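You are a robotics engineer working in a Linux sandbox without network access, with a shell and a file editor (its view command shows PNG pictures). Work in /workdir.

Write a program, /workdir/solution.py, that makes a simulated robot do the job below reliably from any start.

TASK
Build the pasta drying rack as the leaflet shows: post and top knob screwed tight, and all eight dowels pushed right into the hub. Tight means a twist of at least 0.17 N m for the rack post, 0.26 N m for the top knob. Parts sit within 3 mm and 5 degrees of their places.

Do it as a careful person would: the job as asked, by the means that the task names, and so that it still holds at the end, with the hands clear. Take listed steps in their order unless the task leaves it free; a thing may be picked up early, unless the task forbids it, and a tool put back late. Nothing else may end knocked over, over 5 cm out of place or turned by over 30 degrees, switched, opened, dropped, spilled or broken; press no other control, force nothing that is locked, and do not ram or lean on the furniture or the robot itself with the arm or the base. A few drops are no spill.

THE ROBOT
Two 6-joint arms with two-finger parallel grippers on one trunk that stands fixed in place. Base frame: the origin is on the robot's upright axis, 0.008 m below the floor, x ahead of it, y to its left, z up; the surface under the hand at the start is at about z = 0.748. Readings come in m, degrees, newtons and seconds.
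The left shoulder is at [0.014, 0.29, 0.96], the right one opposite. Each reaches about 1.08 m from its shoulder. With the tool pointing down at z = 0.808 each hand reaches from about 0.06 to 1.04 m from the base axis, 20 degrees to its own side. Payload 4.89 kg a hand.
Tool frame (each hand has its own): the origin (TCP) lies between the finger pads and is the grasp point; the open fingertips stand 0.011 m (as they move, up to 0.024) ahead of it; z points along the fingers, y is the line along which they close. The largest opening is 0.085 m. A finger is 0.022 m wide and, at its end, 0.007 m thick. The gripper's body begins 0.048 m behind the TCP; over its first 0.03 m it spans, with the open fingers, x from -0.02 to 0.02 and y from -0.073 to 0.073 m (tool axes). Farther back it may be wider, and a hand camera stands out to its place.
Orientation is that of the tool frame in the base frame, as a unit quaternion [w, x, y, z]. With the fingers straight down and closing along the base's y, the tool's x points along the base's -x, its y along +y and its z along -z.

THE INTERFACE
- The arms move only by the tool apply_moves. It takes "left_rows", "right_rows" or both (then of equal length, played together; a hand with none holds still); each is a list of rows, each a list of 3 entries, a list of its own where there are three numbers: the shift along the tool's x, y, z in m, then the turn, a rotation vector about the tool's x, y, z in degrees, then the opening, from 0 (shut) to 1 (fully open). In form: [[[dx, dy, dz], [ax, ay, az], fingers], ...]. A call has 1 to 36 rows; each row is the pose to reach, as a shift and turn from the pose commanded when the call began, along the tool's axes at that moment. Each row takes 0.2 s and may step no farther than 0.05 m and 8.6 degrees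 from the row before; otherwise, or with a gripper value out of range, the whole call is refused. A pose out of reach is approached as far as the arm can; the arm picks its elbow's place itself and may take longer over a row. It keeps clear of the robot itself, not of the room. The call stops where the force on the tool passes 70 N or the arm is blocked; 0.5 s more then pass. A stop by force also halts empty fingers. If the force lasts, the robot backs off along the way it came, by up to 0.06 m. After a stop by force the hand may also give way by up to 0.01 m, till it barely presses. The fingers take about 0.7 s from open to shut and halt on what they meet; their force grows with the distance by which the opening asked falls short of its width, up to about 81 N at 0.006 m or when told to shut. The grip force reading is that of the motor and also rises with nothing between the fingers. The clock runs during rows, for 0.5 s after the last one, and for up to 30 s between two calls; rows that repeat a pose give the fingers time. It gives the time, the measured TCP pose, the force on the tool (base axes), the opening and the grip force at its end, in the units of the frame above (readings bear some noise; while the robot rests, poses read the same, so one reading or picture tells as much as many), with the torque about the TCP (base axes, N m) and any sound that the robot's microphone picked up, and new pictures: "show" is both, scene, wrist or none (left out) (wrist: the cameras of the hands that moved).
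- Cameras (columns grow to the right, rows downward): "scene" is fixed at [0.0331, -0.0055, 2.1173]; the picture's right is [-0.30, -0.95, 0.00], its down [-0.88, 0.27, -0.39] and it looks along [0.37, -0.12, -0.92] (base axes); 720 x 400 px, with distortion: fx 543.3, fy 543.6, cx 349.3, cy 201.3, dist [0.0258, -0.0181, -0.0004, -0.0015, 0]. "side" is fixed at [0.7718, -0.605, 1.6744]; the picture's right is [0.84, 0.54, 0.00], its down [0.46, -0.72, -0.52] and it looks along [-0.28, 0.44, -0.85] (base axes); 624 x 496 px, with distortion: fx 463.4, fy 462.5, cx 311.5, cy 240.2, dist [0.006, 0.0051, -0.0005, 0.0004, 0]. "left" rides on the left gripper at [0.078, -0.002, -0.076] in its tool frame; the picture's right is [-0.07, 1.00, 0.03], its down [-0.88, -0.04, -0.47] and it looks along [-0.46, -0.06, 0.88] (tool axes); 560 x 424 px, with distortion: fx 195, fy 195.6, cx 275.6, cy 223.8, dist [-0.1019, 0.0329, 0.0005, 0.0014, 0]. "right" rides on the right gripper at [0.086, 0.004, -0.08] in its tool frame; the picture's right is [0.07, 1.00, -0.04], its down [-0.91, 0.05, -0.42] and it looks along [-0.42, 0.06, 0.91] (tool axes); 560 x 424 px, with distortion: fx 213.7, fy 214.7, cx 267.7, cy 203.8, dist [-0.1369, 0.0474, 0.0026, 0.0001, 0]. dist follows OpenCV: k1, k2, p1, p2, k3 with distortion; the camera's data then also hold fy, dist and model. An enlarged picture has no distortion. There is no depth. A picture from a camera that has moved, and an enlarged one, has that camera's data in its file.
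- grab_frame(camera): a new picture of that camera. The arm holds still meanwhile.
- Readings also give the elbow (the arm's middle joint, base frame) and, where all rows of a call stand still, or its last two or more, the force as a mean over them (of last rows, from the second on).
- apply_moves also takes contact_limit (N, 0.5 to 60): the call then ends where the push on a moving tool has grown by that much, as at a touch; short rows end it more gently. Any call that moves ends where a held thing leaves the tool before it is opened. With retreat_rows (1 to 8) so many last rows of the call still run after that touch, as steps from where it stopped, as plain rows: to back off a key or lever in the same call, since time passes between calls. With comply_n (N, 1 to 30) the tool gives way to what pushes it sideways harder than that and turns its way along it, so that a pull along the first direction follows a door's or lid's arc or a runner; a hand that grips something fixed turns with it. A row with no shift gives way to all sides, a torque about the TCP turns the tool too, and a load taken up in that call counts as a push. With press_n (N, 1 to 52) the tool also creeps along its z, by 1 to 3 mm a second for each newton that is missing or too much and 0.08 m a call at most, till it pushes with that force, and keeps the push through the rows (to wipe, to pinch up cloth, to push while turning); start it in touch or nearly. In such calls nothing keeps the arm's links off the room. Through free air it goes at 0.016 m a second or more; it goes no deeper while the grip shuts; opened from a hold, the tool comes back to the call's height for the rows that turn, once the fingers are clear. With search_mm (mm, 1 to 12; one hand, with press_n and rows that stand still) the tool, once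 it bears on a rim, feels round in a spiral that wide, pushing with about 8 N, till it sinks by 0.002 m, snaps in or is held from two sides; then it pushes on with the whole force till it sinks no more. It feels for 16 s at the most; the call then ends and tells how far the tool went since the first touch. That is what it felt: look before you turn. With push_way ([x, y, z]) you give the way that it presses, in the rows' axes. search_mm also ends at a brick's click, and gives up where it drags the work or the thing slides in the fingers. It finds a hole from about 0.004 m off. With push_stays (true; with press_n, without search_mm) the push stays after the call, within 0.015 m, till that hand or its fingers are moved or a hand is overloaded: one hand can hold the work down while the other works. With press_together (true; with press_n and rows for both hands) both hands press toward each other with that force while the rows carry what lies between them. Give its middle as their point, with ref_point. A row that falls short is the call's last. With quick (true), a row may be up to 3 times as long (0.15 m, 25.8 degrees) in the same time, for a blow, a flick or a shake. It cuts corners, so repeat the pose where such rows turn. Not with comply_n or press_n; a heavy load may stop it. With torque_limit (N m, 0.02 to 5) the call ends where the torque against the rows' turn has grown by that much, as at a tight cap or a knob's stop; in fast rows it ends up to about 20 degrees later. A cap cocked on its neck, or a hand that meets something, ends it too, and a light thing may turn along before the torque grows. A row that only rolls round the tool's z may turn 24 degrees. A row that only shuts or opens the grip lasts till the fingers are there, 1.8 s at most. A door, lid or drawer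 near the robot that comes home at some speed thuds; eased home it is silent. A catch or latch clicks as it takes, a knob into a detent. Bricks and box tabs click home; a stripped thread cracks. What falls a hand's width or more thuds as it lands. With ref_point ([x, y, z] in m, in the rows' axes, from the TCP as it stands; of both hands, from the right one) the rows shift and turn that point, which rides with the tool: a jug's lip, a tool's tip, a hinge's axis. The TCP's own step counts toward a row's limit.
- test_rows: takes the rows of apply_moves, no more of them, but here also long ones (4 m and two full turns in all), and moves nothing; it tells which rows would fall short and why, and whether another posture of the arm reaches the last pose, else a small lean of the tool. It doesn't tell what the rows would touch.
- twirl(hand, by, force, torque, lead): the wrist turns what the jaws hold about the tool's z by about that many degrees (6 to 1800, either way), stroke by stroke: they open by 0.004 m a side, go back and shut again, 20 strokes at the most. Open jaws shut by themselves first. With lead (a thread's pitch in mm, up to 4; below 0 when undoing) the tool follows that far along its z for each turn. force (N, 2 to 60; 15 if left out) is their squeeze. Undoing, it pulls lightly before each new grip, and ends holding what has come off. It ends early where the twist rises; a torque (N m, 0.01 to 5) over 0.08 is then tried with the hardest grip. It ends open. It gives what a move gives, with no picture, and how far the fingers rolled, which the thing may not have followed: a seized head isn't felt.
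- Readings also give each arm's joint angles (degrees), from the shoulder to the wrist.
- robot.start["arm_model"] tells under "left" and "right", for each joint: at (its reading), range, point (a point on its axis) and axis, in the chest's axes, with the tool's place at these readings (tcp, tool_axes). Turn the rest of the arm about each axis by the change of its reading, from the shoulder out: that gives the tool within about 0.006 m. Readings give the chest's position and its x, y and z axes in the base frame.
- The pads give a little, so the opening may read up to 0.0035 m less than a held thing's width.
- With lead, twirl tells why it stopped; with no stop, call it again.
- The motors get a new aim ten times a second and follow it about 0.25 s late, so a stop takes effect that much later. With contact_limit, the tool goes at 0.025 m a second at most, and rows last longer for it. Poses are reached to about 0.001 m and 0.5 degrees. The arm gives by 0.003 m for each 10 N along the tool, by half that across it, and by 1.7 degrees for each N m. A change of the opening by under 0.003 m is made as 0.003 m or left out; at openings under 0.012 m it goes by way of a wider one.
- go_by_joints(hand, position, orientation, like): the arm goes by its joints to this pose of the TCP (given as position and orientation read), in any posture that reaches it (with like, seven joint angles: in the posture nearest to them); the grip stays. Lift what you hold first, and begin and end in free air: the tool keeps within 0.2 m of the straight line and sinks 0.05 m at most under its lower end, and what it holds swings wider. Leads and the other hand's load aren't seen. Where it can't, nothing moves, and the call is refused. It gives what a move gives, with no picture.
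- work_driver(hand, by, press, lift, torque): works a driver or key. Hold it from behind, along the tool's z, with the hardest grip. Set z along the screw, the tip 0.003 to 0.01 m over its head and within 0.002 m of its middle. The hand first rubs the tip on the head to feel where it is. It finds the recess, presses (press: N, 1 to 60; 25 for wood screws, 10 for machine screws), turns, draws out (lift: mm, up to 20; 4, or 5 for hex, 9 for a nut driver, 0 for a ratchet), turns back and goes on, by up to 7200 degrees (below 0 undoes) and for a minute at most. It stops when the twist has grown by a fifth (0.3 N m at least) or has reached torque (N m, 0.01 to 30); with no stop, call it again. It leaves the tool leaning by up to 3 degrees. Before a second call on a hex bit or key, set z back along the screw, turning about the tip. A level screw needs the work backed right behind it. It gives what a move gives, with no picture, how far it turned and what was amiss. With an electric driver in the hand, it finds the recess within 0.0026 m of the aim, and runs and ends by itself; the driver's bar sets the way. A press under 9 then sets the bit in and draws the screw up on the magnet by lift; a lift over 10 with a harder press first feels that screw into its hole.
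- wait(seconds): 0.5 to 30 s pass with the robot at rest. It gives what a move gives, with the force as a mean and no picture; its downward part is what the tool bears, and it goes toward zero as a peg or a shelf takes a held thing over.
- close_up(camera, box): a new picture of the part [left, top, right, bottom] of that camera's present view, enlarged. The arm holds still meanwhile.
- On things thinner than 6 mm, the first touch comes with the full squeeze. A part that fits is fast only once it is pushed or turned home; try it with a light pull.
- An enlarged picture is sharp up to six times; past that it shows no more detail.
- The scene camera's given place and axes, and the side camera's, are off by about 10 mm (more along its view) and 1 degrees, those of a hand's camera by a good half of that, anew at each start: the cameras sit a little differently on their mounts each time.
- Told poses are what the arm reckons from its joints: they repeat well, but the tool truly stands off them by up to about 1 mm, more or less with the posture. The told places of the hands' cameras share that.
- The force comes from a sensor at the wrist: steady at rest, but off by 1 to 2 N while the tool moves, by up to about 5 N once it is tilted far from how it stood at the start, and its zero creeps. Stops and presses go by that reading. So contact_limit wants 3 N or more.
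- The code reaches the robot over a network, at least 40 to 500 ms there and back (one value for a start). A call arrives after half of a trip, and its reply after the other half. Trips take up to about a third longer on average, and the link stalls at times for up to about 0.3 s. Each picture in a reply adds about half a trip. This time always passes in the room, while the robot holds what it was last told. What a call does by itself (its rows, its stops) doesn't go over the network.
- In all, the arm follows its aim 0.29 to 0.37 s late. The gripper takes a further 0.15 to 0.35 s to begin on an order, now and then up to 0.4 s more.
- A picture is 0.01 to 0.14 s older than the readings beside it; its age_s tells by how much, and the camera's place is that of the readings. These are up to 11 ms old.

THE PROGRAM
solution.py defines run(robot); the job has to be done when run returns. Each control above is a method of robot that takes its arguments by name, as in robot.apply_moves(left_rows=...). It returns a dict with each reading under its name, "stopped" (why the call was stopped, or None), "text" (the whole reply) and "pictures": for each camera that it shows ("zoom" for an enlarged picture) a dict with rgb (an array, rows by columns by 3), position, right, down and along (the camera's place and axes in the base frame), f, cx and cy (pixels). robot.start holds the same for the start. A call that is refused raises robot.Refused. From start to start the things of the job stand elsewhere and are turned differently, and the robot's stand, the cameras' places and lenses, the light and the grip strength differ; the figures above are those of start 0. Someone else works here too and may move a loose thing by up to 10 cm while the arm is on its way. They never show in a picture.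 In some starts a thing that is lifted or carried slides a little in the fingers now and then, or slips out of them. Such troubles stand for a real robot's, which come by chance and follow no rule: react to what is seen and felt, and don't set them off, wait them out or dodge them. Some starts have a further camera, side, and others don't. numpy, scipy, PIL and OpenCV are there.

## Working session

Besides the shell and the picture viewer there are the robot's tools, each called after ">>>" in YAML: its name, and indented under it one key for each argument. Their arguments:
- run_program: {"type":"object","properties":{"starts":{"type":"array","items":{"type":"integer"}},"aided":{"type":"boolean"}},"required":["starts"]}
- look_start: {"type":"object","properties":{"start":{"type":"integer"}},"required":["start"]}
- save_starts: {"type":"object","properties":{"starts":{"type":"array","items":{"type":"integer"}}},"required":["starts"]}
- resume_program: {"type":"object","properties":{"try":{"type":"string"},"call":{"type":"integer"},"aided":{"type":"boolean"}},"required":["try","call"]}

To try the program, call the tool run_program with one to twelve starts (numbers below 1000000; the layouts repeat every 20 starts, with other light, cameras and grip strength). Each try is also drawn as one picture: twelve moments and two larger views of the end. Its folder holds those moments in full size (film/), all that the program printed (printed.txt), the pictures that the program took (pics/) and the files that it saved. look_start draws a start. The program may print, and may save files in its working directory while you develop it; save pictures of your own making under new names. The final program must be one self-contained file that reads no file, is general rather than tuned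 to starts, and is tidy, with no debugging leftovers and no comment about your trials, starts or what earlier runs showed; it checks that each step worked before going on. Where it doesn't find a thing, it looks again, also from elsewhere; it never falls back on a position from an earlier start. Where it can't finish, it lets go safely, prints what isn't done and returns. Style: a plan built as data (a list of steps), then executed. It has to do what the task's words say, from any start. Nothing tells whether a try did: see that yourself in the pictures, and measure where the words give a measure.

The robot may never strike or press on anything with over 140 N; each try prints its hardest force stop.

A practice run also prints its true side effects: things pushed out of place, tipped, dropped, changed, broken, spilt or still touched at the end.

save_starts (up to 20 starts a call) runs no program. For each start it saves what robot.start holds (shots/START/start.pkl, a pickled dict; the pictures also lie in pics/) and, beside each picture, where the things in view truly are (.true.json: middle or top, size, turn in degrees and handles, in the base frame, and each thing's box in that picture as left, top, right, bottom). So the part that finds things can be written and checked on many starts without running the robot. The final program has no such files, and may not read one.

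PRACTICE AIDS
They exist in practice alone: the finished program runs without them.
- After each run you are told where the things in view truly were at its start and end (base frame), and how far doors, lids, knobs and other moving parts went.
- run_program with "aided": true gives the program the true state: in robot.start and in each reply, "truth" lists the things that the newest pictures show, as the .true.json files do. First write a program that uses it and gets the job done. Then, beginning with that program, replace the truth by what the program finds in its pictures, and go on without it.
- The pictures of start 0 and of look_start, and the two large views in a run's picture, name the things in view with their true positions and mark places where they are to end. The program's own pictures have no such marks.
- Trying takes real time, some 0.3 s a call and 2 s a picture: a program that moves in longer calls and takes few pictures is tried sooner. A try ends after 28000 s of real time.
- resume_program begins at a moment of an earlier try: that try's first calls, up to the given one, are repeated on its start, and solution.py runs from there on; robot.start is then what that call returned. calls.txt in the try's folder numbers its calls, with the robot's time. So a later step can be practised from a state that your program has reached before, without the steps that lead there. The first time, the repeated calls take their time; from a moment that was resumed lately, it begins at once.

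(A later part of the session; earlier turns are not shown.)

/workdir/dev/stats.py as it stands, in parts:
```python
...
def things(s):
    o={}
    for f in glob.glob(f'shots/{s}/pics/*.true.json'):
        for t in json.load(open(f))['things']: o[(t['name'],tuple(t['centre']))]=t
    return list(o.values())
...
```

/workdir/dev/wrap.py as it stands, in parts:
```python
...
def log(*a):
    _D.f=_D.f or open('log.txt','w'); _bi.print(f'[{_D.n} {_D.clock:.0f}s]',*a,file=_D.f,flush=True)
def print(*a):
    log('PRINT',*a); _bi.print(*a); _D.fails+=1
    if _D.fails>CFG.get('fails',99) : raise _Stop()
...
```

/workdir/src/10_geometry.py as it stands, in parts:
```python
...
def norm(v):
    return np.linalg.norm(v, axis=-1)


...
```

>>> run_program:
  starts: [100,101]
  aided: true

```text
start 100: the program ran to its end; ended at 921 s after 571 calls; force stops 0; side effects: rack hub is still touched; picture: runs/021_start100/film.png
truly, at the start (base frame, m): marble foot middle [0.659, -0.197, 0.765], turned 9.0 degrees; rack hub middle [0.574, -0.019, 0.77], turned -90.0 degrees; drying dowel middle [0.656, 0.264, 0.774], turned -134.0 degrees; drying dowel middle [0.626, 0.228, 0.774], turned -134.0 degrees; drying dowel middle [0.595, 0.192, 0.774], turned -134.0 degrees; drying dowel middle [0.558, 0.164, 0.774], turned -134.0 degrees; drying dowel middle [0.439, -0.394, 0.774], turned -71.0 degrees; drying dowel middle [0.458, -0.438, 0.774], turned -71.0 degrees; drying dowel middle [0.466, -0.483, 0.774], turned -71.0 degrees; drying dowel middle [0.484, -0.526, 0.774], turned -71.0 degrees; rack post middle [0.455, -0.06, 0.784], turned 18.0 degrees; top knob middle [0.634, -0.382, 0.766], turned 11.0 degrees; dowel cradle middle [0.462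, -0.46, 0.76], turned -71.0 degrees; balsamic bottle middle [0.73, -0.597, 0.824], turned 98.0 degrees; post cradle middle [0.448, -0.034, 0.764], turned 18.0 degrees; tumbler middle [0.577, -0.676, 0.794], turned 122.0 degrees
truly, at the end (base frame, m): marble foot middle [0.618, -0.252, 0.783], turned 16.0 degrees; rack hub middle [0.653, -0.204, 1.042], turned -139.0 degrees; drying dowel middle [0.754, -0.213, 1.019], turned 87.0 degrees; drying dowel middle [0.647, -0.307, 1.053], turned -3.0 degrees; drying dowel middle [0.549, -0.2, 1.046], turned -93.0 degrees; drying dowel middle [0.656, -0.105, 1.011], turned 174.0 degrees; drying dowel middle [0.577, -0.273, 1.062], turned -45.0 degrees; drying dowel middle [0.582, -0.129, 1.028], turned 41.0 degrees; drying dowel middle [0.72, -0.283, 1.041], turned 41.0 degrees; drying dowel middle [0.728, -0.14, 1.011], turned 129.0 degrees; rack post middle [0.638, -0.225, 0.931], turned -172.0 degrees; top knob middle [0.634, -0.382, 0.766], turned 11.0 degrees; post cradle middle [0.448, -0.034, 0.764], turned 18.0 degrees; leaflet middle [0.901, 0.043, 0.882], turned -98.0 degrees
push dowel 6 into the hub: the dowel did not go home
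push dowel 8 into the hub: the dowel did not go home
push dowel 8 into the hub: the dowel slipped out of the right hand

start 101: the program ran to its end; ended at 1370 s after 690 calls; force stops 0; side effects: rack knob is still touched; picture: runs/021_start101/film.png
truly, at the start (base frame, m): marble foot middle [0.706, -0.052, 0.75], turned -69.0 degrees; rack hub middle [0.644, 0.095, 0.754], turned -97.0 degrees; drying dowel middle [0.653, 0.303, 0.758], turned -127.0 degrees; drying dowel middle [0.63, 0.267, 0.758], turned -127.0 degrees; drying dowel middle [0.607, 0.231, 0.758], turned -127.0 degrees; drying dowel middle [0.577, 0.201, 0.758], turned -127.0 degrees; drying dowel middle [0.641, -0.341, 0.758], turned -55.0 degrees; drying dowel middle [0.668, -0.374, 0.758], turned -55.0 degrees; drying dowel middle [0.688, -0.413, 0.758], turned -55.0 degrees; drying dowel middle [0.714, -0.446, 0.758], turned -55.0 degrees; rack post middle [0.482, -0.075, 0.767], turned 171.0 degrees; top knob middle [0.565, -0.215, 0.751], turned -65.0 degrees; dowel cradle middle [0.678, -0.394, 0.745], turned -55.0 degrees; dowel cradle middle [0.617, 0.25, 0.745], turned -127.0 degrees; spray bottle middle [0.868, -0.303, 0.869], turned 26.0 degrees; post cradle middle [0.485, -0.051, 0.749], turned -9.0 degrees
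truly, at the end (base frame, m): marble foot middle [0.705, -0.047, 0.75], turned -77.0 degrees; rack hub middle [0.705, -0.047, 0.993], turned -61.0 degrees; drying dowel middle [0.731, 0.044, 0.983], turned 164.0 degrees; drying dowel middle [0.796, -0.073, 0.985], turned 74.0 degrees; drying dowel middle [0.614, -0.021, 0.984], turned -106.0 degrees; drying dowel middle [0.679, -0.138, 0.983], turned -16.0 degrees; drying dowel middle [0.788, -0.001, 0.985], turned 119.0 degrees; drying dowel middle [0.659, 0.036, 0.984], turned -151.0 degrees; drying dowel middle [0.751, -0.13, 0.986], turned 29.0 degrees; drying dowel middle [0.622, -0.093, 0.986], turned -61.0 degrees; rack post middle [0.705, -0.047, 0.889], turned 104.0 degrees; top knob middle [0.705, -0.048, 1.062], turned -27.0 degrees; leaflet middle [0.937, 0.049, 0.863], turned -89.0 degrees; spray bottle middle [0.868, -0.303, 0.869], turned 26.0 degrees; post cradle middle [0.485, -0.051, 0.749], turned -9.0 degrees
screw the post tight: the thread does not come tight
push dowel 2 into the hub: the dowel did not go home
start the top knob on its thread: the knob does not go onto the hub
```

```bash
cd /workdir; grep -v "push_home\|lower_on\|\] *weigh\| g [lr] \|locate\|grasp cost\|fetched\|glide\|follow\|feel" runs/021_start100/log.txt | cut -c1-150 | sed -n '22,200p' | grep -v "load dowel"
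```

```text
[80 172s]    twist 0.26 at 22.0 [-2.4 -1.  18.8]
[81 173s]    twist 0.20 at 18.0 [-2.1 -1.2 16. ]
[82 174s]    twist 0.05 at 14.0 [-2.4 -1.3 16.4]
[83 176s]    twist 0.33 at 10.0 [-2.1 -1.1 16.5]
[84 177s]    twist 0.31 at 8.7 [ 0.4  0.  16.1]
[85 178s]    twist 0.30 at 7.3 [ 0.2  0.3 16.2]
[86 180s]    twist 0.32 at 6.0 [ 0.8  1.  15.7]
[87 181s]    twist 0.30 at 4.7 [ 0.8  0.6 16. ]
[88 183s]    twist 0.31 at 3.3 [ 0.8  0.1 16.2]
[89 184s]    twist 0.26 at 2.0 [ 0.4 -0.2 16.3]
[90 186s]    twist 0.25 at -2.0 [ 0.7  0.4 15.8]
[91 187s]    twist 0.23 at -6.0 [-1.6 -1.4 14.1]
[92 188s]    twist 0.21 at -10.0 [-1.3 -0.8 14.5]
[93 190s]    twist 0.31 at -14.0 [-2.  -1.  14.7]
[94 191s]    twist 0.36 at -15.3 [-2.6 -1.9 14.6]
[96 196s]     grip r 1 [0.6595, -0.1968, 1.0366] Z [-0.   0.1] F [0.0, -0.5, 0.5] T [0.08, -0.02, 0.0] w 0.0293 0.1
[96 196s] tighten 0.30995496897108865
[98 199s] == STEP 3 slide the hub onto the post real 140
[111 228s] load hub at [ 0.606 -0.249  1.109] axis [0.006 0.002 1.   ] sup 0.86 err [0.2 0.3 0.1] true yaw -95.0 tilt 0 in_hand [19.472  0.2   50.547]
[112 228s] rack left post at [ 0.659 -0.198  0.917] axis [-0.  0.  1.] sup 0.89 err [ 0.5 -0.5 -0.1] true yaw 180.0 tilt 0 yaw 0.0
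[118 244s]   note ["stopped in row 6 (left hand): the force on the tool changed by as much as was asked; the commanded pose now lies on the row's line
[120 247s] == STEP 4 push dowel 1 into the hub real 172
[123 255s] rack right hub at [ 0.659 -0.197  1.033] axis [-0.001 -0.     1.   ] sup 0.88 err [0.1 1.  0.7] true yaw -95.0 tilt 0 yaw 39.2
[124 257s] stance right tilt 0 -180 150
[127 263s] rack left hub at [ 0.659 -0.197  1.032] axis [ 0.006 -0.007  1.   ] sup 0.93 err [ 0.3  0.6 -0. ] true yaw -95.0 tilt 1 yaw 39.6
[128 263s] rack right hub at [ 0.659 -0.197  1.033] axis [ 0.004 -0.008  1.   ] sup 0.95 err [-0.1  1.1  0.6] true yaw -95.0 tilt 1 yaw 39.2
[128 263s] team way -66 offset [-0.365  0.567  0.64 ]
[143 284s] rack right hub at [ 0.658 -0.197  1.033] axis [-0.001  0.006  1.   ] sup 0.93 err [0.4 0.7 0.6] true yaw -111.0 tilt 0 yaw 24.0
[145 286s] rack right hub at [ 0.658 -0.197  1.033] axis [-0.001  0.006  1.   ] sup 0.93 err [0.4 0.6 0.6] true yaw -111.0 tilt 0 yaw 24.0
[170 320s] push (np.float64(0.027473180915041275), np.True_) of 0.0266
[172 323s] == STEP 5 push dowel 2 into the hub real 246
[187 347s] rack right hub at [ 0.66  -0.197  1.033] axis [0.016 0.001 1.   ] sup 0.92 err [0.7 0.6 0.8] true yaw 158.0 tilt 1 yaw -67.1
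[189 350s] rack right hub at [ 0.66  -0.197  1.033] axis [0.016 0.001 1.   ] sup 0.92 err [0.6 0.6 0.8] true yaw 158.0 tilt 1 yaw -67.0
[218 387s] push (np.float64(0.027165298842654857), np.True_) of 0.0265
[220 390s] == STEP 6 push dowel 3 into the hub real 323
[235 414s] rack right hub at [ 0.66  -0.198  1.033] axis [ 0.011 -0.005  1.   ] sup 0.97 err [-0.4  0.8  1. ] true yaw 69.0 tilt 1 yaw -156.5
[237 417s] rack right hub at [ 0.66  -0.199  1.033] axis [ 0.006 -0.01   1.   ] sup 0.97 err [0.6 0.5 0.8] true yaw 69.0 tilt 1 yaw -156.3
[266 455s] push (np.float64(0.027215438198058713), np.True_) of 0.0267
[268 458s] == STEP 7 push dowel 4 into the hub real 401
[283 483s] rack right hub at [ 0.658 -0.199  1.033] axis [-0.005 -0.006  1.   ] sup 0.96 err [0.5 0.2 1. ] true yaw -22.0 tilt 0 yaw 112.5
[285 486s] rack right hub at [ 0.658 -0.199  1.033] axis [-0.007 -0.005  1.   ] sup 0.96 err [0.1 0.3 1.1] true yaw -22.0 tilt 0 yaw 112.4
[311 520s] push (np.float64(0.027091680051953792), np.True_) of 0.0264
[313 523s] == STEP 8 push dowel 5 into the hub real 476
[318 532s] rack left hub at [ 0.66  -0.2    1.032] axis [0.001 0.002 1.   ] sup 0.88 err [-0.4 -0.3 -0.2] true yaw -26.0 tilt 0 yaw 109.1
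[319 534s] stance left tilt 20 -50 100
[322 539s] rack right hub at [ 0.66  -0.201  1.033] axis [ 0.    -0.002  1.   ] sup 0.93 err [-0.3 -0.9  0.8] true yaw -26.0 tilt 0 yaw 108.8
[323 539s] rack left hub at [ 0.66  -0.2    1.032] axis [0.002 0.001 1.   ] sup 0.79 err [ 0.6 -0.2 -0.1] true yaw -26.0 tilt 0 yaw 109.2
[323 539s] team way 20 offset [-0.026  0.672 -0.813]
[338 566s] rack left hub at [ 0.66  -0.2    1.032] axis [-0.001 -0.002  1.   ] sup 0.75 err [0.5 0.2 0. ] true yaw -69.0 tilt 0 yaw 66.1
[338 566s]   route right 5 crowding 11.03 ends [11.03   0.001]
[339 573s]   note ['the right wrist leant on something, up to 5 N']
[340 573s] rack left hub at [ 0.66  -0.201  1.032] axis [-0.001  0.     1.   ] sup 0.77 err [-0.3  0.4  0.1] true yaw -70.0 tilt 0 yaw 65.6
[366 607s] push (np.float64(0.02713864052061544), np.True_) of 0.0264
[368 610s] == STEP 9 push dowel 6 into the hub real 583
[384 636s] rack left hub at [ 0.66  -0.2    1.032] axis [0.002 0.001 1.   ] sup 0.73 err [-0.1 -0.1  0.2] true yaw 20.0 tilt 0 yaw 154.9
[386 639s] rack left hub at [ 0.66  -0.2    1.032] axis [0.001 0.001 1.   ] sup 0.72 err [-0.2 -0.1  0.2] true yaw 20.0 tilt 0 yaw 154.9
[397 653s] push (np.float64(0.00810301049390364), np.False_) of 0.0271
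[397 653s] PRINT push dowel 6 into the hub: the dowel did not go home
[397 653s]   route right 4 crowding 2.91 ends [2.91 0.  ]
[399 663s]   note ["stopped in row 21 (right hand): the force on the tool changed by as much as was asked; the commanded pose now lies on the row's li
[413 692s] spots {'post': [], 'hub': [], 'dowel': [(438, -396), (466, -486), (484, -528)], 'knob': [(632, -386)]}
[413 692s] == STEP 9 push dowel 6 into the hub real 670
[415 700s] rack left hub at [ 0.66  -0.2    1.032] axis [0.001 0.001 1.   ] sup 0.80 err [-0.2 -0.3  0.3] true yaw 20.0 tilt 0 yaw 155.2
[417 703s] stance left tilt 20 -60 90
[420 707s] rack right hub at [ 0.66  -0.201  1.033] axis [ 0.    -0.002  1.   ] sup 0.90 err [ 0.  -0.7  0.6] true yaw 20.0 tilt 0 yaw 154.8
[421 707s] rack left hub at [ 0.66  -0.2    1.032] axis [0.001 0.001 1.   ] sup 0.84 err [0.  0.2 0.2] true yaw 20.0 tilt 0 yaw 155.1
[421 707s] team way 30 offset [-0.021  0.843 -0.463]
[436 730s] rack left hub at [ 0.66  -0.2    1.032] axis [0.002 0.001 1.   ] sup 0.79 err [-0.1  0.9  0.2] true yaw 30.0 tilt 0 yaw 165.0
[438 733s] rack left hub at [ 0.66  -0.2    1.032] axis [0.003 0.001 1.   ] sup 0.78 err [-0.   0.1  0.1] true yaw 30.0 tilt 0 yaw 165.0
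[473 778s] push (np.float64(0.027369776686336358), np.True_) of 0.0264
[475 781s] == STEP 10 push dowel 7 into the hub real 765
[491 806s] rack left hub at [ 0.66  -0.199  1.032] axis [-0.005  0.002  1.   ] sup 0.78 err [0.1 0.4 0.3] true yaw 121.0 tilt 0 yaw -104.3
[493 810s] rack left hub at [ 0.66  -0.199  1.032] axis [-0.005  0.001  1.   ] sup 0.78 err [0.2 0.4 0.4] true yaw 121.0 tilt 0 yaw -104.2
[520 846s] push (np.float64(0.02774836573417082), np.True_) of 0.0272
[522 850s] == STEP 11 push dowel 8 into the hub real 845
[538 876s] rack left hub at [ 0.659 -0.197  1.032] axis [-0.007  0.008  1.   ] sup 0.79 err [ 0.5 -0.   0.4] true yaw -148.0 tilt 1 yaw -13.2
[540 878s] rack left hub at [ 0.66  -0.197  1.032] axis [-0.001  0.005  1.   ] sup 0.78 err [ 0.3 -0.3  0.2] true yaw -148.0 tilt 0 yaw -13.0
[570 918s] push (np.float64(0.03345746291873313), np.False_) of 0.0275
[570 918s] PRINT push dowel 8 into the hub: the dowel did not go home
[570 918s]   route right 4 crowding 16.06 ends [16.063  0.   ]
[571 921s]   note ['stopped in row 5 (right hand): the held thing left the tool; the commanded pose is now the measured one']
[571 921s] PRINT push dowel 8 into the hub: the dowel slipped out of the right hand
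[571 921s] END real 932
```

View /workdir/runs/021_start100/film.png

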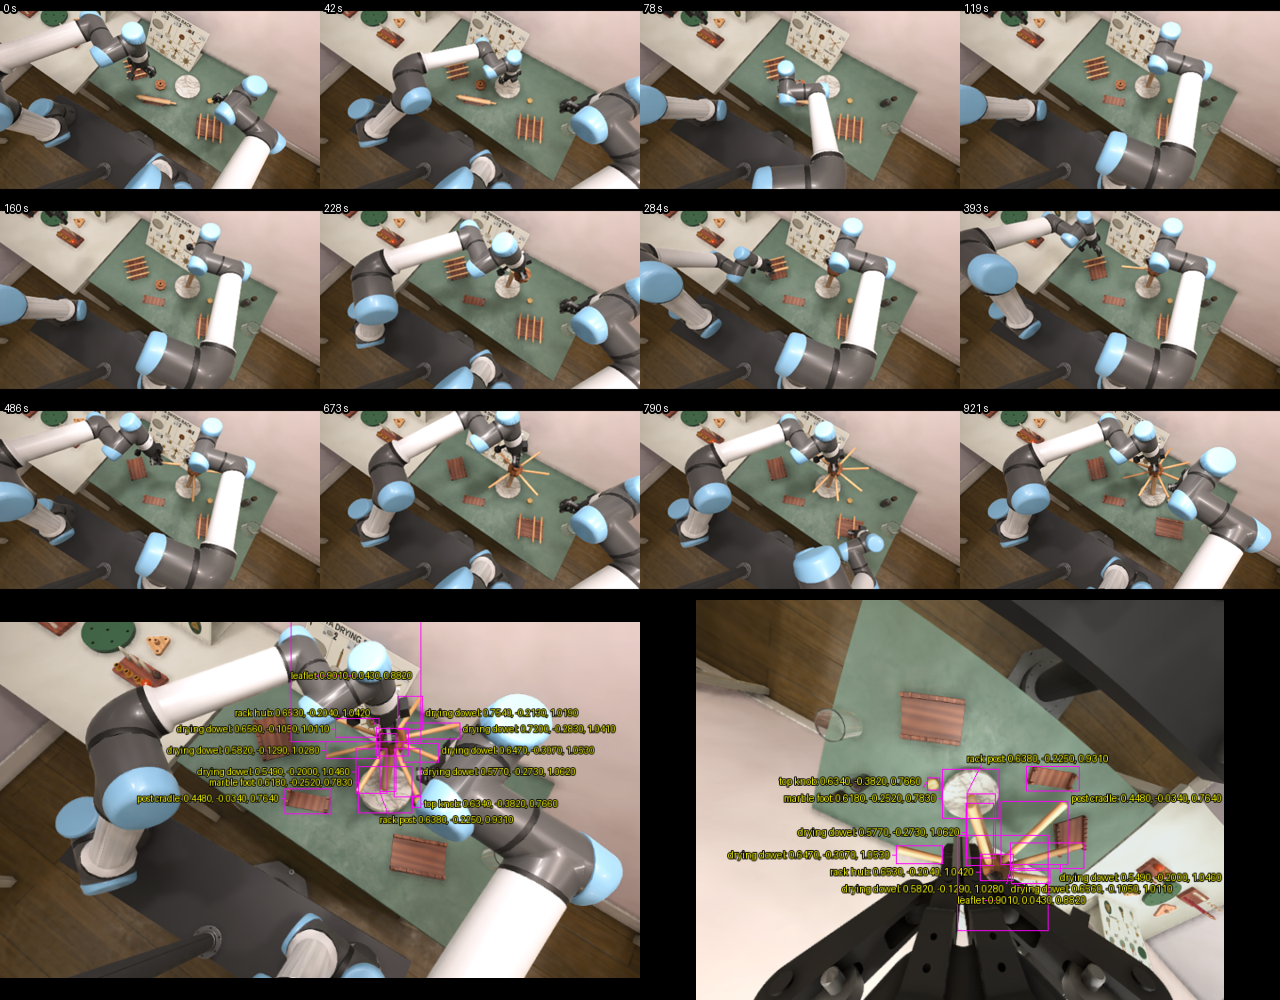

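```bash
cd /workdir && cat > dev/lg.sh <<'EOF'
#!/bin/bash
# lg.sh run from to [width]
awk -v a=$2 -v b=$3 '{n=substr($1,2)+0; if(n>=a&&n<=b)print}' /workdir/runs/$1/log.txt | sed 's/, / /g; s/  */ /g; s/np.float64//g' | cut -c1-${4:-170}
EOF
chmod +x dev/lg.sh; dev/lg.sh 021_start100 387 397; echo; dev/lg.sh 021_start100 541 570 | grep -v " l 3 "; 
```

```text
[388 641s] load dowel at [ 0.514 -0.254 1.026] axis [-0.941 -0.338 0.002] sup 0.96 err [-0.1 1.4 1.5] true yaw -70.0 tilt 90 in_hand [-97.951 -0.289 61.041] [ 0.903 0.001
[390 643s] load dowel at [ 0.537 -0.245 1.024] axis [-0.941 -0.337 0.005] sup 1.00 err [-0.2 1.1 1.6] true yaw -70.0 tilt 90 in_hand [-97.531 -0.591 61.062] [ 0.902 0.003
[391 645s] weigh r 3 [0.5106 -0.2548 1.0376] Z [22.9 8.4] F [-0.3 -0.3 -0.7] T [0.02 -0.08 0.0] w 0.0127 34.0
[392 646s] g l 3 [0.6582 -0.1959 1.0634] Z [ 6.8 -18.4] F [0.4 -1.6 0.0] T [0.27 -0.02 -0.02] w 0.0387 33.8
[392 646s] g r 3 [0.5137 -0.2541 1.0373] Z [22.9 8.4] F [0.2 0.0 -0.6] T [-0.01 -0.02 0.01] w 0.0127 33.7
[393 647s] g l 3 [0.6582 -0.1959 1.0634] Z [ 6.8 -18.4] F [0.4 -1.6 0.0] T [0.27 -0.02 -0.01] w 0.0387 33.7
[393 647s] g r 3 [0.5163 -0.2529 1.0374] Z [22.9 8.4] F [0.1 0.3 -0.7] T [-0.06 -0.05 -0.02] w 0.0127 33.1
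[394 649s] g l 3 [0.6589 -0.1956 1.0634] Z [ 7. -18.4] F [2.6 -0.4 0.3] T [0.19 -0.1 0.02] w 0.0387 34.0
[394 649s] g r 3 [0.5187 -0.2522 1.0376] Z [22.9 8.5] F [-3.4 -0.4 -0.1] T [-0.04 -0.06 0.06] w 0.0127 33.7
[395 650s] g l 3 [0.6589 -0.1953 1.0634] Z [ 7.3 -18.5] F [5.4 -0.6 0.2] T [0.23 -0.33 0.06] w 0.0387 33.9
[395 650s] g r 3 [0.519 -0.2515 1.0382] Z [22.8 8.3] F [-9.4 -3.4 0.8] T [0.0 -0.07 0.0] w 0.0127 34.0
[396 652s] g l 3 [0.6587 -0.1955 1.0635] Z [ 7.4 -18.2] F [12.4 0.8 0.3] T [0.29 -0.52 0.12] w 0.0387 33.5
[396 652s] g r 3 [0.5191 -0.2515 1.0382] Z [22.9 8.5] F [-14.9 -5.1 2.5] T [0.03 -0.07 0.06] w 0.0127 34.2
[397 653s] g l 4 [0.6583 -0.1958 1.0633] Z [ 7. -18.4] F [1.9 -0.8 0.6] T [0.21 0.0 -0.02] w 0.0387 33.7
[397 653s] g r 4 [0.5187 -0.252 1.0381] Z [23. 8.5] F [0.4 0.3 0.1] T [0.03 -0.07 0.09] w 0.0127 34.0
[397 653s] push ((0.00810301049390364) np.False_) of 0.0271
[397 653s] PRINT push dowel 6 into the hub: the dowel did not go home
[397 653s] route right 4 crowding 2.91 ends [2.91 0. ]

[542 880s] load dowel at [ 0.529 -0.28 1.026] axis [-0.851 -0.526 0.009] sup 0.92 err [0.6 1.1 2. ] true yaw -58.0 tilt 90 in_hand [-107.257 -0.325 20.514] [ 0.996 0.002 
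[546 884s] load dowel at [ 0.549 -0.267 1.024] axis [-0.847 -0.532 0.003] sup 1.00 err [0.2 0.7 1.6] true yaw -58.0 tilt 90 in_hand [-106.797 -0.661 21.066] [ 0.996 0.003
[547 886s] weigh r 3 [0.5306 -0.2794 1.0353] Z [4.6 2.4] F [-0.1 -0.9 -0.3] T [0.1 -0.03 0.0] w 0.0123 33.9
[548 887s] g r 3 [0.5336 -0.2777 1.0349] Z [4.6 2.4] F [0.0 -0.6 0.0] T [0.06 -0.01 0.01] w 0.0123 33.3
[549 889s] g r 3 [0.5356 -0.2754 1.0351] Z [4.6 2.4] F [0.2 -0.7 0.4] T [0.06 0.01 0.03] w 0.0123 33.9
[550 890s] g r 3 [0.5378 -0.2744 1.035] Z [4.6 2.4] F [-3.3 -2.6 0.8] T [0.09 -0.09 0.0] w 0.0123 33.9
[551 891s] g r 3 [0.5405 -0.2727 1.0351] Z [4.7 2.4] F [-1.4 -0.2 -0.1] T [0.12 -0.15 0.08] w 0.0123 34.2
[552 893s] g r 3 [0.5419 -0.2721 1.0349] Z [4.6 2.4] F [-6.1 -3.3 -0.4] T [0.03 -0.01 0.08] w 0.0123 33.6
[553 894s] g r 3 [0.5422 -0.2719 1.035] Z [4.4 2.4] F [-10.5 -5.0 0.9] T [0.04 -0.04 0.13] w 0.0123 34.1
[554 896s] g r 3 [0.5419 -0.2716 1.0349] Z [4.4 2.4] F [-15.1 -8.1 1.3] T [0.11 -0.07 0.16] w 0.0123 33.6
[555 897s] g r 3 [0.5421 -0.2718 1.035] Z [4.3 2.3] F [-21.6 -12.2 1.7] T [0.15 -0.09 0.18] w 0.0127 34.0
[556 898s] g r 3 [0.542 -0.2712 1.0358] Z [4.1 2.1] F [-23.3 -14.0 1.1] T [0.04 0.06 0.12] w 0.0127 34.1
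[557 900s] g r 3 [0.5416 -0.2715 1.0357] Z [4. 2.] F [-25.1 -15.2 1.0] T [-0.05 0.08 0.09] w 0.0127 33.7
[558 901s] g r 3 [0.5425 -0.2712 1.0353] Z [4.1 2. ] F [-28.7 -18.6 2.4] T [0.05 0.12 0.05] w 0.0123 33.8
[559 903s] g r 3 [0.5429 -0.2712 1.0356] Z [3.9 1.9] F [-33.4 -20.8 2.0] T [-0.01 0.15 0.07] w 0.0123 34.4
[560 904s] g r 3 [0.543 -0.2709 1.0348] Z [3.7 1.9] F [-34.7 -21.9 1.3] T [-0.06 0.28 0.06] w 0.0123 33.5
[561 905s] g r 3 [0.5445 -0.2698 1.0352] Z [3.7 1.9] F [-32.9 -20.4 0.9] T [-0.12 0.27 0.07] w 0.0123 34.0
[562 907s] g r 3 [0.5475 -0.2682 1.0354] Z [3.6 1.9] F [-32.1 -20.4 0.4] T [-0.18 0.32 -0.02] w 0.0123 34.2
[563 908s] g r 3 [0.5506 -0.2665 1.0354] Z [3.7 1.8] F [-31.4 -19.4 -0.2] T [-0.2 0.34 0.03] w 0.0123 33.8
[564 910s] g r 3 [0.5525 -0.265 1.035] Z [3.8 1.8] F [-32.1 -20.5 1.1] T [-0.11 0.31 0.04] w 0.0123 34.2
[565 911s] g r 3 [0.5541 -0.2638 1.0353] Z [3.6 1.7] F [-35.6 -22.4 1.0] T [-0.17 0.32 0.05] w 0.0123 33.6
[566 912s] g r 3 [0.5546 -0.2634 1.0354] Z [3.7 1.6] F [-35.7 -23.6 0.1] T [-0.05 0.3 0.05] w 0.0123 34.5
[567 914s] g r 3 [0.5557 -0.2628 1.0347] Z [3.6 1.7] F [-38.3 -25.8 1.9] T [-0.08 0.34 0.05] w 0.0123 34.2
[568 915s] g r 3 [0.5566 -0.2625 1.0347] Z [3.3 1.5] F [-39.5 -26.3 -1.0] T [-0.19 0.43 0.05] w 0.0123 34.2
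[569 916s] g r 3 [0.558 -0.2616 1.0343] Z [3.1 1.5] F [-39.7 -25.8 -2.0] T [-0.2 0.43 -0.01] w 0.0123 33.4
[570 918s] g l 4 [0.6592 -0.1948 1.0655] Z [ 10.3 -17.4] F [5.8 1.1 2.9] T [0.09 0.11 -0.06] w 0.0387 34.2
[570 918s] g r 4 [0.559 -0.261 1.0354] Z [3.7 1.8] F [-0.7 -1.5 -5.4] T [-0.16 0.5 0.04] w 0.0123 33.5
[570 918s] push ((0.03345746291873313) np.False_) of 0.0275
[570 918s] PRINT push dowel 8 into the hub: the dowel did not go home
[570 918s] route right 4 crowding 16.06 ends [16.063 0. ]
```

```bash
cd /workdir && grep "STEP\|PRINT\|tighten \|screw_down\|push (\|stance\|team\|leant\|heard" runs/021_start101/log.txt | grep -v " [lr] [0-9]* \[" | sed 's/np.float64//g' | cut -c1-110; grep twist runs/021_start101/log.txt | awk '{printf "%s ",$4}'
```

```text
[0 0s] == STEP 0 find the parts real 0
[35 74s] == STEP 1 stand the post on the foot's stud real 54
[54 123s] == STEP 2 screw the post tight real 81
[57 131s] stance right tilt 0 -180 160
[77 194s] screw_down turned 1369.8961757457841
[100 236s] tighten 0.2005481316886565
[103 243s] screw_down turned 7.490024181399349
[126 283s] tighten 0.2401269949892706
[129 290s] screw_down turned 8.406651399941723
[152 330s] tighten 0.18918692191318656
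[155 337s] screw_down turned 7.49012994629976
[178 377s] tighten 0.22962526800921518
[181 383s] screw_down turned 7.604565761399385
[204 425s] tighten 0.1700776040837849
[204 425s] PRINT screw the post tight: the thread does not come tight
[213 447s] == STEP 2 screw the post tight real 312
[218 461s] stance right tilt 0 -180 160
[238 537s] screw_down turned 1368.7678541306095
[261 578s] tighten 0.29004528398325324
[263 582s] == STEP 3 slide the hub onto the post real 398
[283 630s] == STEP 4 push dowel 1 into the hub real 429
[287 642s] stance right tilt 0 -180 150
[291 649s] team way -56 offset [ 0.037 -0.183  0.774]
[322 699s] push ((0.02484221093770088), np.True_) of 0.0248
[324 703s] == STEP 5 push dowel 2 into the hub real 502
[363 770s] push ((0.03941655382169245), np.False_) of 0.0292
[363 770s] PRINT push dowel 2 into the hub: the dowel did not go home
[379 810s] == STEP 5 push dowel 2 into the hub real 614
[382 820s] stance right tilt 0 -180 150
[386 826s] team way -56 offset [-0.064 -0.349  0.69 ]
[420 883s] push ((0.025530670358285375), np.True_) of 0.025
[422 887s] == STEP 6 push dowel 3 into the hub real 688
[455 944s] push ((0.024810162791277582), np.True_) of 0.0244
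[457 948s] == STEP 7 push dowel 4 into the hub real 752
[491 1008s] push ((0.024372180283827483), np.True_) of 0.0241
[493 1012s] == STEP 8 push dowel 5 into the hub real 820
[499 1025s] stance left tilt 0 -130 200
[503 1031s] team way 30 offset [-0.268 -0.726 -0.741]
[537 1092s] push ((0.024630040084145603), np.True_) of 0.0245
[539 1096s] == STEP 9 push dowel 6 into the hub real 906
[577 1162s] push ((0.024550992930634008), np.True_) of 0.0249
[579 1165s] == STEP 10 push dowel 7 into the hub real 993
[613 1227s] push ((0.025233927219962267), np.True_) of 0.0247
[615 1231s] == STEP 11 push dowel 8 into the hub real 1088
[654 1300s] push ((0.024224441817633825), np.True_) of 0.0243
[656 1304s] == STEP 12 let go of the hub real 1181
[658 1308s] == STEP 13 start the top knob on its thread real 1183
[690 1370s] PRINT start the top knob on its thread: the knob does not go onto the hub
0.02 0.04 0.14 0.13 0.16 0.15 -0.02 0.14 0.13 0.22 0.10 0.20 0.15 0.32 0.20 0.18 0.09 0.06 0.19 0.15 0.13 0.14 0.18 0.24 0.26 0.24 0.13 0.13 0.14 0.20 0.24 0.24 0.06 0.03 0.16 0.14 0.11 0.10 0.11 0.18 0.21 0.18 0.14 0.11 0.10 0.19 0.20 0.17 0.06 0.10 0.16 0.15 0.10 0.13 0.19 0.20 0.26 0.21 0.21 0.12 0.11 0.18 0.23 0.24 0.03 0.08 0.09 0.14 0.13 0.12 0.17 0.13 0.15 0.18 0.17 0.10 0.11 0.17 0.17 0.19 0.14 0.12 0.20 0.31 0.26 0.26 0.17 0.16 0.11 0.24 0.25 0.29 0.33 0.29 0.30 0.18 
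```

```bash
cd /workdir && dev/lg.sh 021_start101 324 363 210| grep -v " r 3 "; echo; dev/lg.sh 021_start101 658 690 170 | grep -v "glide"
```

```text
[324 703s] == STEP 5 push dowel 2 into the hub real 502
[327 707s] locate dowel at [0.577 0.201 0.756] axis [-0.804 0.595 -0.018] sup 1.00 err [-0. 0.4 -2. ] true yaw -127.0 tilt 90
[327 707s] grasp cost 0.09 left yaw -25 tilt 25
[334 722s] fetched left w 0.0115 in_hand [-88.996 -0. 59.128] [ 0.904 0. -0.427]
[339 731s] rack right hub at [ 0.704 -0.051 0.994] axis [0.004 0.001 1. ] sup 0.92 err [0.3 0.3 1.1] true yaw 168.0 tilt 0 yaw -56.5
[341 734s] rack right hub at [ 0.704 -0.051 0.994] axis [0.004 0.001 1. ] sup 0.93 err [0.3 0.3 1.1] true yaw 168.0 tilt 0 yaw -56.4
[343 736s] load dowel at [0.625 0.07 0.987] axis [-0.553 0.833 -0.004] sup 0.94 err [-0.3 0.1 2.1] true yaw -147.0 tilt 90 in_hand [-89.23 0.287 58.332] [ 0.905 -0.001 -0.425]
[345 739s] load dowel at [0.636 0.053 0.986] axis [-0.554 0.832 -0.004] sup 0.88 err [-2.4 3.8 0.6] true yaw -147.0 tilt 90 in_hand [-85.098 0.409 57.091] [ 0.905 -0.002 -0.425]
[346 741s] weigh l 3 [0.6233 0.0715 1.0002] Z [ 13.3 -20.7] F [1.2 1.0 -0.1] T [-0.11 0.15 -0.14] w 0.0115 37.1
[347 743s] g l 3 [0.6252 0.0693 1.0001] Z [ 13.3 -20.7] F [1.5 0.8 -0.4] T [-0.09 0.19 -0.15] w 0.0115 37.2
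[348 744s] g l 3 [0.627 0.0664 1.0004] Z [ 13.3 -20.7] F [1.7 0.6 0.0] T [-0.04 0.22 -0.15] w 0.0115 36.6
[349 746s] g l 3 [0.6286 0.0635 1.0002] Z [ 13.3 -20.7] F [1.6 0.5 -0.5] T [-0.07 0.2 -0.14] w 0.0115 36.6
[350 748s] g l 3 [0.6299 0.0618 1.0001] Z [ 13.1 -20.7] F [-0.6 2.5 -0.4] T [-0.1 0.17 -0.19] w 0.0115 36.5
[351 750s] g l 3 [0.6301 0.0613 1.0004] Z [ 13. -20.5] F [-3.6 6.7 -0.1] T [-0.04 0.2 -0.23] w 0.0115 36.8
[352 751s] g l 3 [0.6301 0.0615 1.0004] Z [ 13. -20.5] F [-4.3 8.3 -0.3] T [-0.03 0.24 -0.21] w 0.0115 36.6
[353 753s] g l 3 [0.6312 0.0601 1.0006] Z [ 12.9 -20.4] F [-5.8 9.6 -0.2] T [0.06 0.27 -0.26] w 0.0115 36.4
[354 755s] g l 3 [0.6334 0.0569 1.0007] Z [ 12.9 -20.4] F [-5.4 9.5 -0.1] T [0.08 0.32 -0.25] w 0.0115 36.6
[355 756s] g l 3 [0.6367 0.052 1.0005] Z [ 12.9 -20.4] F [-6.2 10.8 0.8] T [0.03 0.25 -0.2] w 0.0115 37.1
[356 758s] g l 3 [0.6394 0.0484 1.0004] Z [ 12.7 -20.3] F [-11.4 17.2 0.2] T [0.1 0.27 -0.28] w 0.0115 36.3
[357 760s] g l 3 [0.6391 0.0494 0.9998] Z [ 13.1 -20.1] F [-12.4 19.7 0.0] T [0.13 0.39 -0.25] w 0.0115 37.2
[358 762s] g l 3 [0.639 0.0495 0.9994] Z [ 13. -19.9] F [-16.1 25.5 -0.2] T [0.23 0.4 -0.28] w 0.0115 36.5
[359 763s] g l 3 [0.6389 0.0493 0.9988] Z [ 12.7 -19.8] F [-17.0 25.8 -2.6] T [0.42 0.49 -0.38] w 0.0115 36.9
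[360 765s] g l 3 [0.6409 0.0466 0.9986] Z [ 12.7 -19.8] F [-17.3 26.2 -0.5] T [0.41 0.44 -0.34] w 0.0115 36.8
[361 767s] g l 3 [0.6423 0.0444 0.9987] Z [ 12.7 -19.7] F [-17.2 26.8 -1.2] T [0.36 0.49 -0.35] w 0.0115 37.1
[362 768s] g l 3 [0.6447 0.0402 0.9992] Z [ 12.8 -20. ] F [-15.5 24.0 -0.8] T [0.27 0.46 -0.33] w 0.0115 37.0
[363 770s] g l 4 [0.6446 0.0392 0.9989] Z [ 13.3 -19.8] F [0.4 3.9 -2.5] T [0.11 0.27 -0.08] w 0.0115 37.3
[363 770s] g r 4 [0.7038 -0.0505 1.0242] Z [0. 0.4] F [-0.5 -1.5 2.6] T [0.14 0.12 0.02] w 0.0357 37.1
[363 770s] push ((0.03941655382169245) np.False_) of 0.0292
[363 770s] PRINT push dowel 2 into the hub: the dowel did not go home
[363 770s] route left 3 crowding 14.31 ends [14.315 0. ]

[658 1308s] == STEP 13 start the top knob on its thread real 1183
[659 1313s] follow l 18 [0.4781 0.4999 1.1991] Z [ 0.1 -0.3] F [-0.5 0.4 0.4] T [-0.03 -0.07 -0.02] w 0.0557 0.0
[660 1316s] follow r 9 [0.5431 -0.2268 0.9121] Z [13.7 5.7] F [-0.7 0.7 0.7] T [-0.07 -0.07 -0.04] w 0.0851 0.0
[662 1316s] locate knob at [ 0.565 -0.214 0.751] axis [ 0.001 -0. 1. ] sup 0.86 err [0.2 1.1 0.5] true yaw -65.0 tilt 0
[662 1316s] grasp cost 0.34 right yaw 22 tilt 10
[663 1320s] follow r 4 [0.5637 -0.2144 0.8281] Z [9.3 3.7] F [-0.8 0.4 0.8] T [-0.06 -0.08 -0.03] w 0.0851 0.0
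[665 1322s] grip r 1 [0.5637 -0.2145 0.8283] Z [9.3 3.7] F [-0.5 0.7 0.7] T [-0.08 -0.05 -0.02] w 0.0552 0.0
[666 1324s] follow r 2 [0.5633 -0.2151 0.8034] Z [9.3 3.7] F [-0.8 0.1 1.1] T [0.0 -0.08 -0.01] w 0.0552 0.0
[667 1327s] feel r 9 [0.5634 -0.2151 0.7689] Z [9.3 3.7] F [-1.0 0.4 0.9] T [-0.04 -0.12 -0.03] w 0.0552 0.0
[668 1328s] grip r 1 [0.5634 -0.2151 0.769] Z [9.3 3.7] F [-0.8 0.7 1.5] T [-0.08 -0.09 -0.04] w 0.0352 37.0
[669 1331s] follow r 6 [0.5633 -0.2145 0.839] Z [9.3 3.7] F [-1.1 0.6 0.1] T [-0.08 -0.15 -0.05] w 0.0352 37.1
[669 1331s] fetched right w 0.0352 in_hand [ 4.134 -0. 33.549] [-0.175 0. -0.985]
[670 1335s] follow r 15 [0.7688 -0.0873 1.0814] Z [5.1 8.8] F [-1.2 0.2 0.5] T [-0.03 -0.16 -0.07] w 0.0352 37.0
[671 1335s] load knob at [ 0.77 -0.085 1.064] axis [-0.014 -0.013 1. ] sup 0.78 err [0.3 0.7 1.1] true yaw -27.0 tilt 0 in_hand [ 3.334 -0.41 34.072] [-0.159 0.007 -0.987
[672 1335s] rack right hub at [ 0.706 -0.047 0.994] axis [-0.001 -0.003 1. ] sup 0.80 err [-0.3 -0.1 1.1] true yaw -61.0 tilt 0 yaw 74.1
[673 1339s] follow r 4 [0.7044 -0.0491 1.0772] Z [4.3 8.3] F [-0.9 0.6 0.6] T [-0.08 -0.13 -0.05] w 0.0352 36.7
[674 1340s] follow r 2 [0.7044 -0.0492 1.0618] Z [4.3 8.3] F [-0.9 0.5 0.7] T [-0.09 -0.11 -0.04] w 0.0352 36.5
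[675 1343s] feel r 7 [0.7046 -0.049 1.054] Z [4.3 8.3] F [-1.1 1.4 4.8] T [-0.18 -0.15 -0.05] w 0.0352 37.2
[676 1345s] follow r 7 [0.7048 -0.0489 1.0801] Z [4.3 8.3] F [-1.1 0.4 0.5] T [-0.06 -0.15 -0.07] w 0.0352 36.4
[676 1345s] route right 3 crowding 1.24 ends [1.236 0. ]
[677 1348s] follow r 5 [0.7687 -0.0866 1.0815] Z [4.2 8. ] F [-1.2 0.9 0.6] T [-0.15 -0.16 -0.05] w 0.0352 36.8
[678 1348s] load knob at [ 0.77 -0.085 1.064] axis [-0.01 -0.011 1. ] sup 0.78 err [0.7 0.3 1. ] true yaw -27.0 tilt 0 in_hand [ 3.072 -0.169 34.269] [-0.143 0.009 -0.99 
[679 1348s] rack right hub at [ 0.705 -0.047 0.994] axis [-0.002 -0.003 1. ] sup 0.83 err [ 0.3 -0.3 1. ] true yaw -61.0 tilt 0 yaw 74.0
[680 1351s] follow r 4 [0.7038 -0.0493 1.0768] Z [3.7 7. ] F [-0.4 0.4 0.6] T [-0.05 -0.06 -0.04] w 0.0352 36.7
[681 1353s] follow r 2 [0.7049 -0.0489 1.0617] Z [3.5 7.4] F [-1.2 0.6 1.0] T [-0.09 -0.15 -0.03] w 0.0352 37.4
[682 1355s] note ["stopped in row 7 (right hand): the force on the tool changed by as much as was asked; the commanded pose now lies on the row's line as far along as t"]
[682 1355s] feel r 7 [0.7049 -0.0488 1.0541] Z [3.5 7.4] F [-1.6 1.0 1.4] T [-0.11 -0.15 -0.05] w 0.0352 36.5
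[683 1358s] follow r 7 [0.7051 -0.0487 1.0816] Z [3.5 7.4] F [-1.3 1.6 0.1] T [-0.21 -0.16 -0.06] w 0.0352 37.1
[683 1358s] route right 3 crowding 1.05 ends [1.047 0. ]
[684 1360s] follow r 5 [0.7694 -0.0868 1.0815] Z [3.8 7.4] F [-1.0 1.2 0.5] T [-0.16 -0.13 -0.06] w 0.0352 36.8
[685 1360s] load knob at [ 0.77 -0.085 1.064] axis [-0.012 -0.019 1. ] sup 0.76 err [-0.2 -0.1 1. ] true yaw -27.0 tilt 0 in_hand [ 2.952 0.187 34.252] [-0.123 0.01 -0.99
[686 1360s] rack right hub at [ 0.705 -0.047 0.994] axis [-0.002 -0.003 1. ] sup 0.83 err [ 0.2 -0.2 0.9] true yaw -61.0 tilt 0 yaw 74.0
[687 1363s] follow r 4 [0.7049 -0.0487 1.0769] Z [2.9 6.4] F [-1.2 0.8 0.5] T [-0.1 -0.18 -0.05] w 0.0352 36.3
[688 1365s] follow r 2 [0.7053 -0.0489 1.0621] Z [3. 6.5] F [-1.1 0.7 0.8] T [-0.11 -0.14 -0.03] w 0.0352 36.8
[689 1367s] feel r 7 [0.7048 -0.0484 1.0542] Z [3.1 6.4] F [-1.6 0.6 5.0] T [-0.08 -0.11 -0.03] w 0.0352 36.9
[690 1370s] follow r 7 [0.705 -0.0489 1.0799] Z [3. 6.5] F [-1.0 0.6 0.0] T [-0.07 -0.15 -0.05] w 0.0352 36.7
[690 1370s] PRINT start the top knob on its thread: the knob does not go onto the hub
[690 1370s] END real 1231
```

```bash
cd /workdir && cat dev/stats.py | head -12; cat > /tmp/g.py <<'EOF'
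import sys,io,contextlib; sys.path.insert(0,'/workdir/dev')
import numpy as np
with contextlib.redirect_stdout(io.StringIO()):
    from stats import things
for s in range(20):
    T=things(s); T=list(T.values()) if isinstance(T,dict) else T
    f=[t for t in T if t['name']=='marble foot']
    if not f: print(s,'no foot'); continue
    f=np.array(f[0]['centre'][:2])
    d=[(np.linalg.norm(np.array(t['centre'][:2])-f),t['centre'][1]>f[1]) for t in T if t['name']=='drying dowel']
    k=[np.linalg.norm(np.array(t['centre'][:2])-f) for t in T if t['name']=='top knob']
    print(s,f,'L',np.round(sorted(a for a,b in d if b),2),'R',np.round(sorted(a for a,b in d if not b),2),'knob',np.round(k,2))
EOF
python3 /tmp/g.py
```

```text
import pickle, numpy as np, json, glob
np.set_printoptions(precision=3,suppress=True,linewidth=200)
def things(s):
    o={}
    for f in glob.glob(f'shots/{s}/pics/*.true.json'):
        for t in json.load(open(f))['things']: o[(t['name'],tuple(t['centre']))]=t
    return list(o.values())
if __name__=='__main__':
    parts=('marble foot','rack hub','top knob','rack post','drying dowel'); near={}; S=[]; tilts=set(); noside=0; rel={}
    for s in range(60):
        T=things(s); d=pickle.load(open(f'shots/{s}/start.pkl','rb')); g=lambda n:[t for t in T if t['name']==n]
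        f=g('marble foot')[0]; S.append([g('rack post')[0]['size'][2]/0.269,f['foot_top_z'][0],d['pictures']['left']['f'],d['pictures']['right']['f'],*(d['pictures']['left']['position']-d['left_position']),*d['chest position']])
0 [ 0.659 -0.197] L [0.37 0.39 0.43 0.46] R [0.3  0.31 0.35 0.37] knob [0.19]
1 [ 0.706 -0.052] L [0.28 0.3  0.33 0.36] R [0.3  0.32 0.36 0.39] knob [0.22]
2 [ 0.572 -0.246] L [0.3  0.34 0.37 0.4 ] R [0.29 0.33 0.37 0.41] knob [0.22]
3 [0.682 0.086] L [0.28 0.32 0.36 0.4 ] R [0.32 0.34 0.38 0.41] knob [0.23]
4 [0.731 0.085] L [0.26 0.29 0.33 0.37] R [0.24 0.28 0.32 0.37] knob [0.15]
5 [0.704 0.015] L [0.3  0.34 0.38 0.42] R [0.24 0.28 0.32 0.36] knob [0.17]
6 [0.564 0.118] L [0.36 0.39 0.43 0.47] R [0.25 0.29 0.32 0.36] knob [0.18]
7 [0.72  0.109] L [0.31 0.35 0.39 0.43] R [0.25 0.29 0.33 0.37] knob [0.17]
8 [ 0.643 -0.164] L [0.3  0.32 0.35 0.39] R [0.24 0.28 0.32 0.36] knob [0.15]
9 [ 0.749 -0.065] L [0.3  0.33 0.37 0.41] R [0.34 0.37 0.41 0.44] knob [0.22]
10 [ 0.795 -0.014] L [0.35 0.38 0.41 0.44] R [0.26 0.3  0.34 0.38] knob [0.17]
11 [0.601 0.043] L [0.37 0.39 0.42 0.45] R [0.18 0.23 0.27 0.31] knob [0.13]
12 [ 0.623 -0.215] L [0.27 0.31 0.35 0.39] R [0.3  0.34 0.38 0.42] knob [0.15]
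13 [ 0.865 -0.033] L [0.31 0.35 0.4  0.44] R [0.21 0.25 0.29 0.33] knob [0.12]
14 [0.66  0.137] L [0.3  0.35 0.39 0.44] R [0.27 0.29 0.33 0.36] knob [0.18]
15 [0.647 0.055] L [0.27 0.32 0.36 0.41] R [0.24 0.27 0.31 0.35] knob [0.15]
16 [0.701 0.089] L [0.3  0.34 0.38 0.42] R [0.24 0.28 0.32 0.37] knob [0.15]
17 [ 0.708 -0.067] L [0.33 0.37 0.41 0.45] R [0.37 0.38 0.4  0.41] knob [0.18]
18 [0.581 0.203] L [0.25 0.29 0.34 0.38] R [0.28 0.31 0.34 0.38] knob [0.21]
19 [0.649 0.013] L [0.31 0.35 0.4  0.44] R [0.26 0.3  0.34 0.39] knob [0.16]
```

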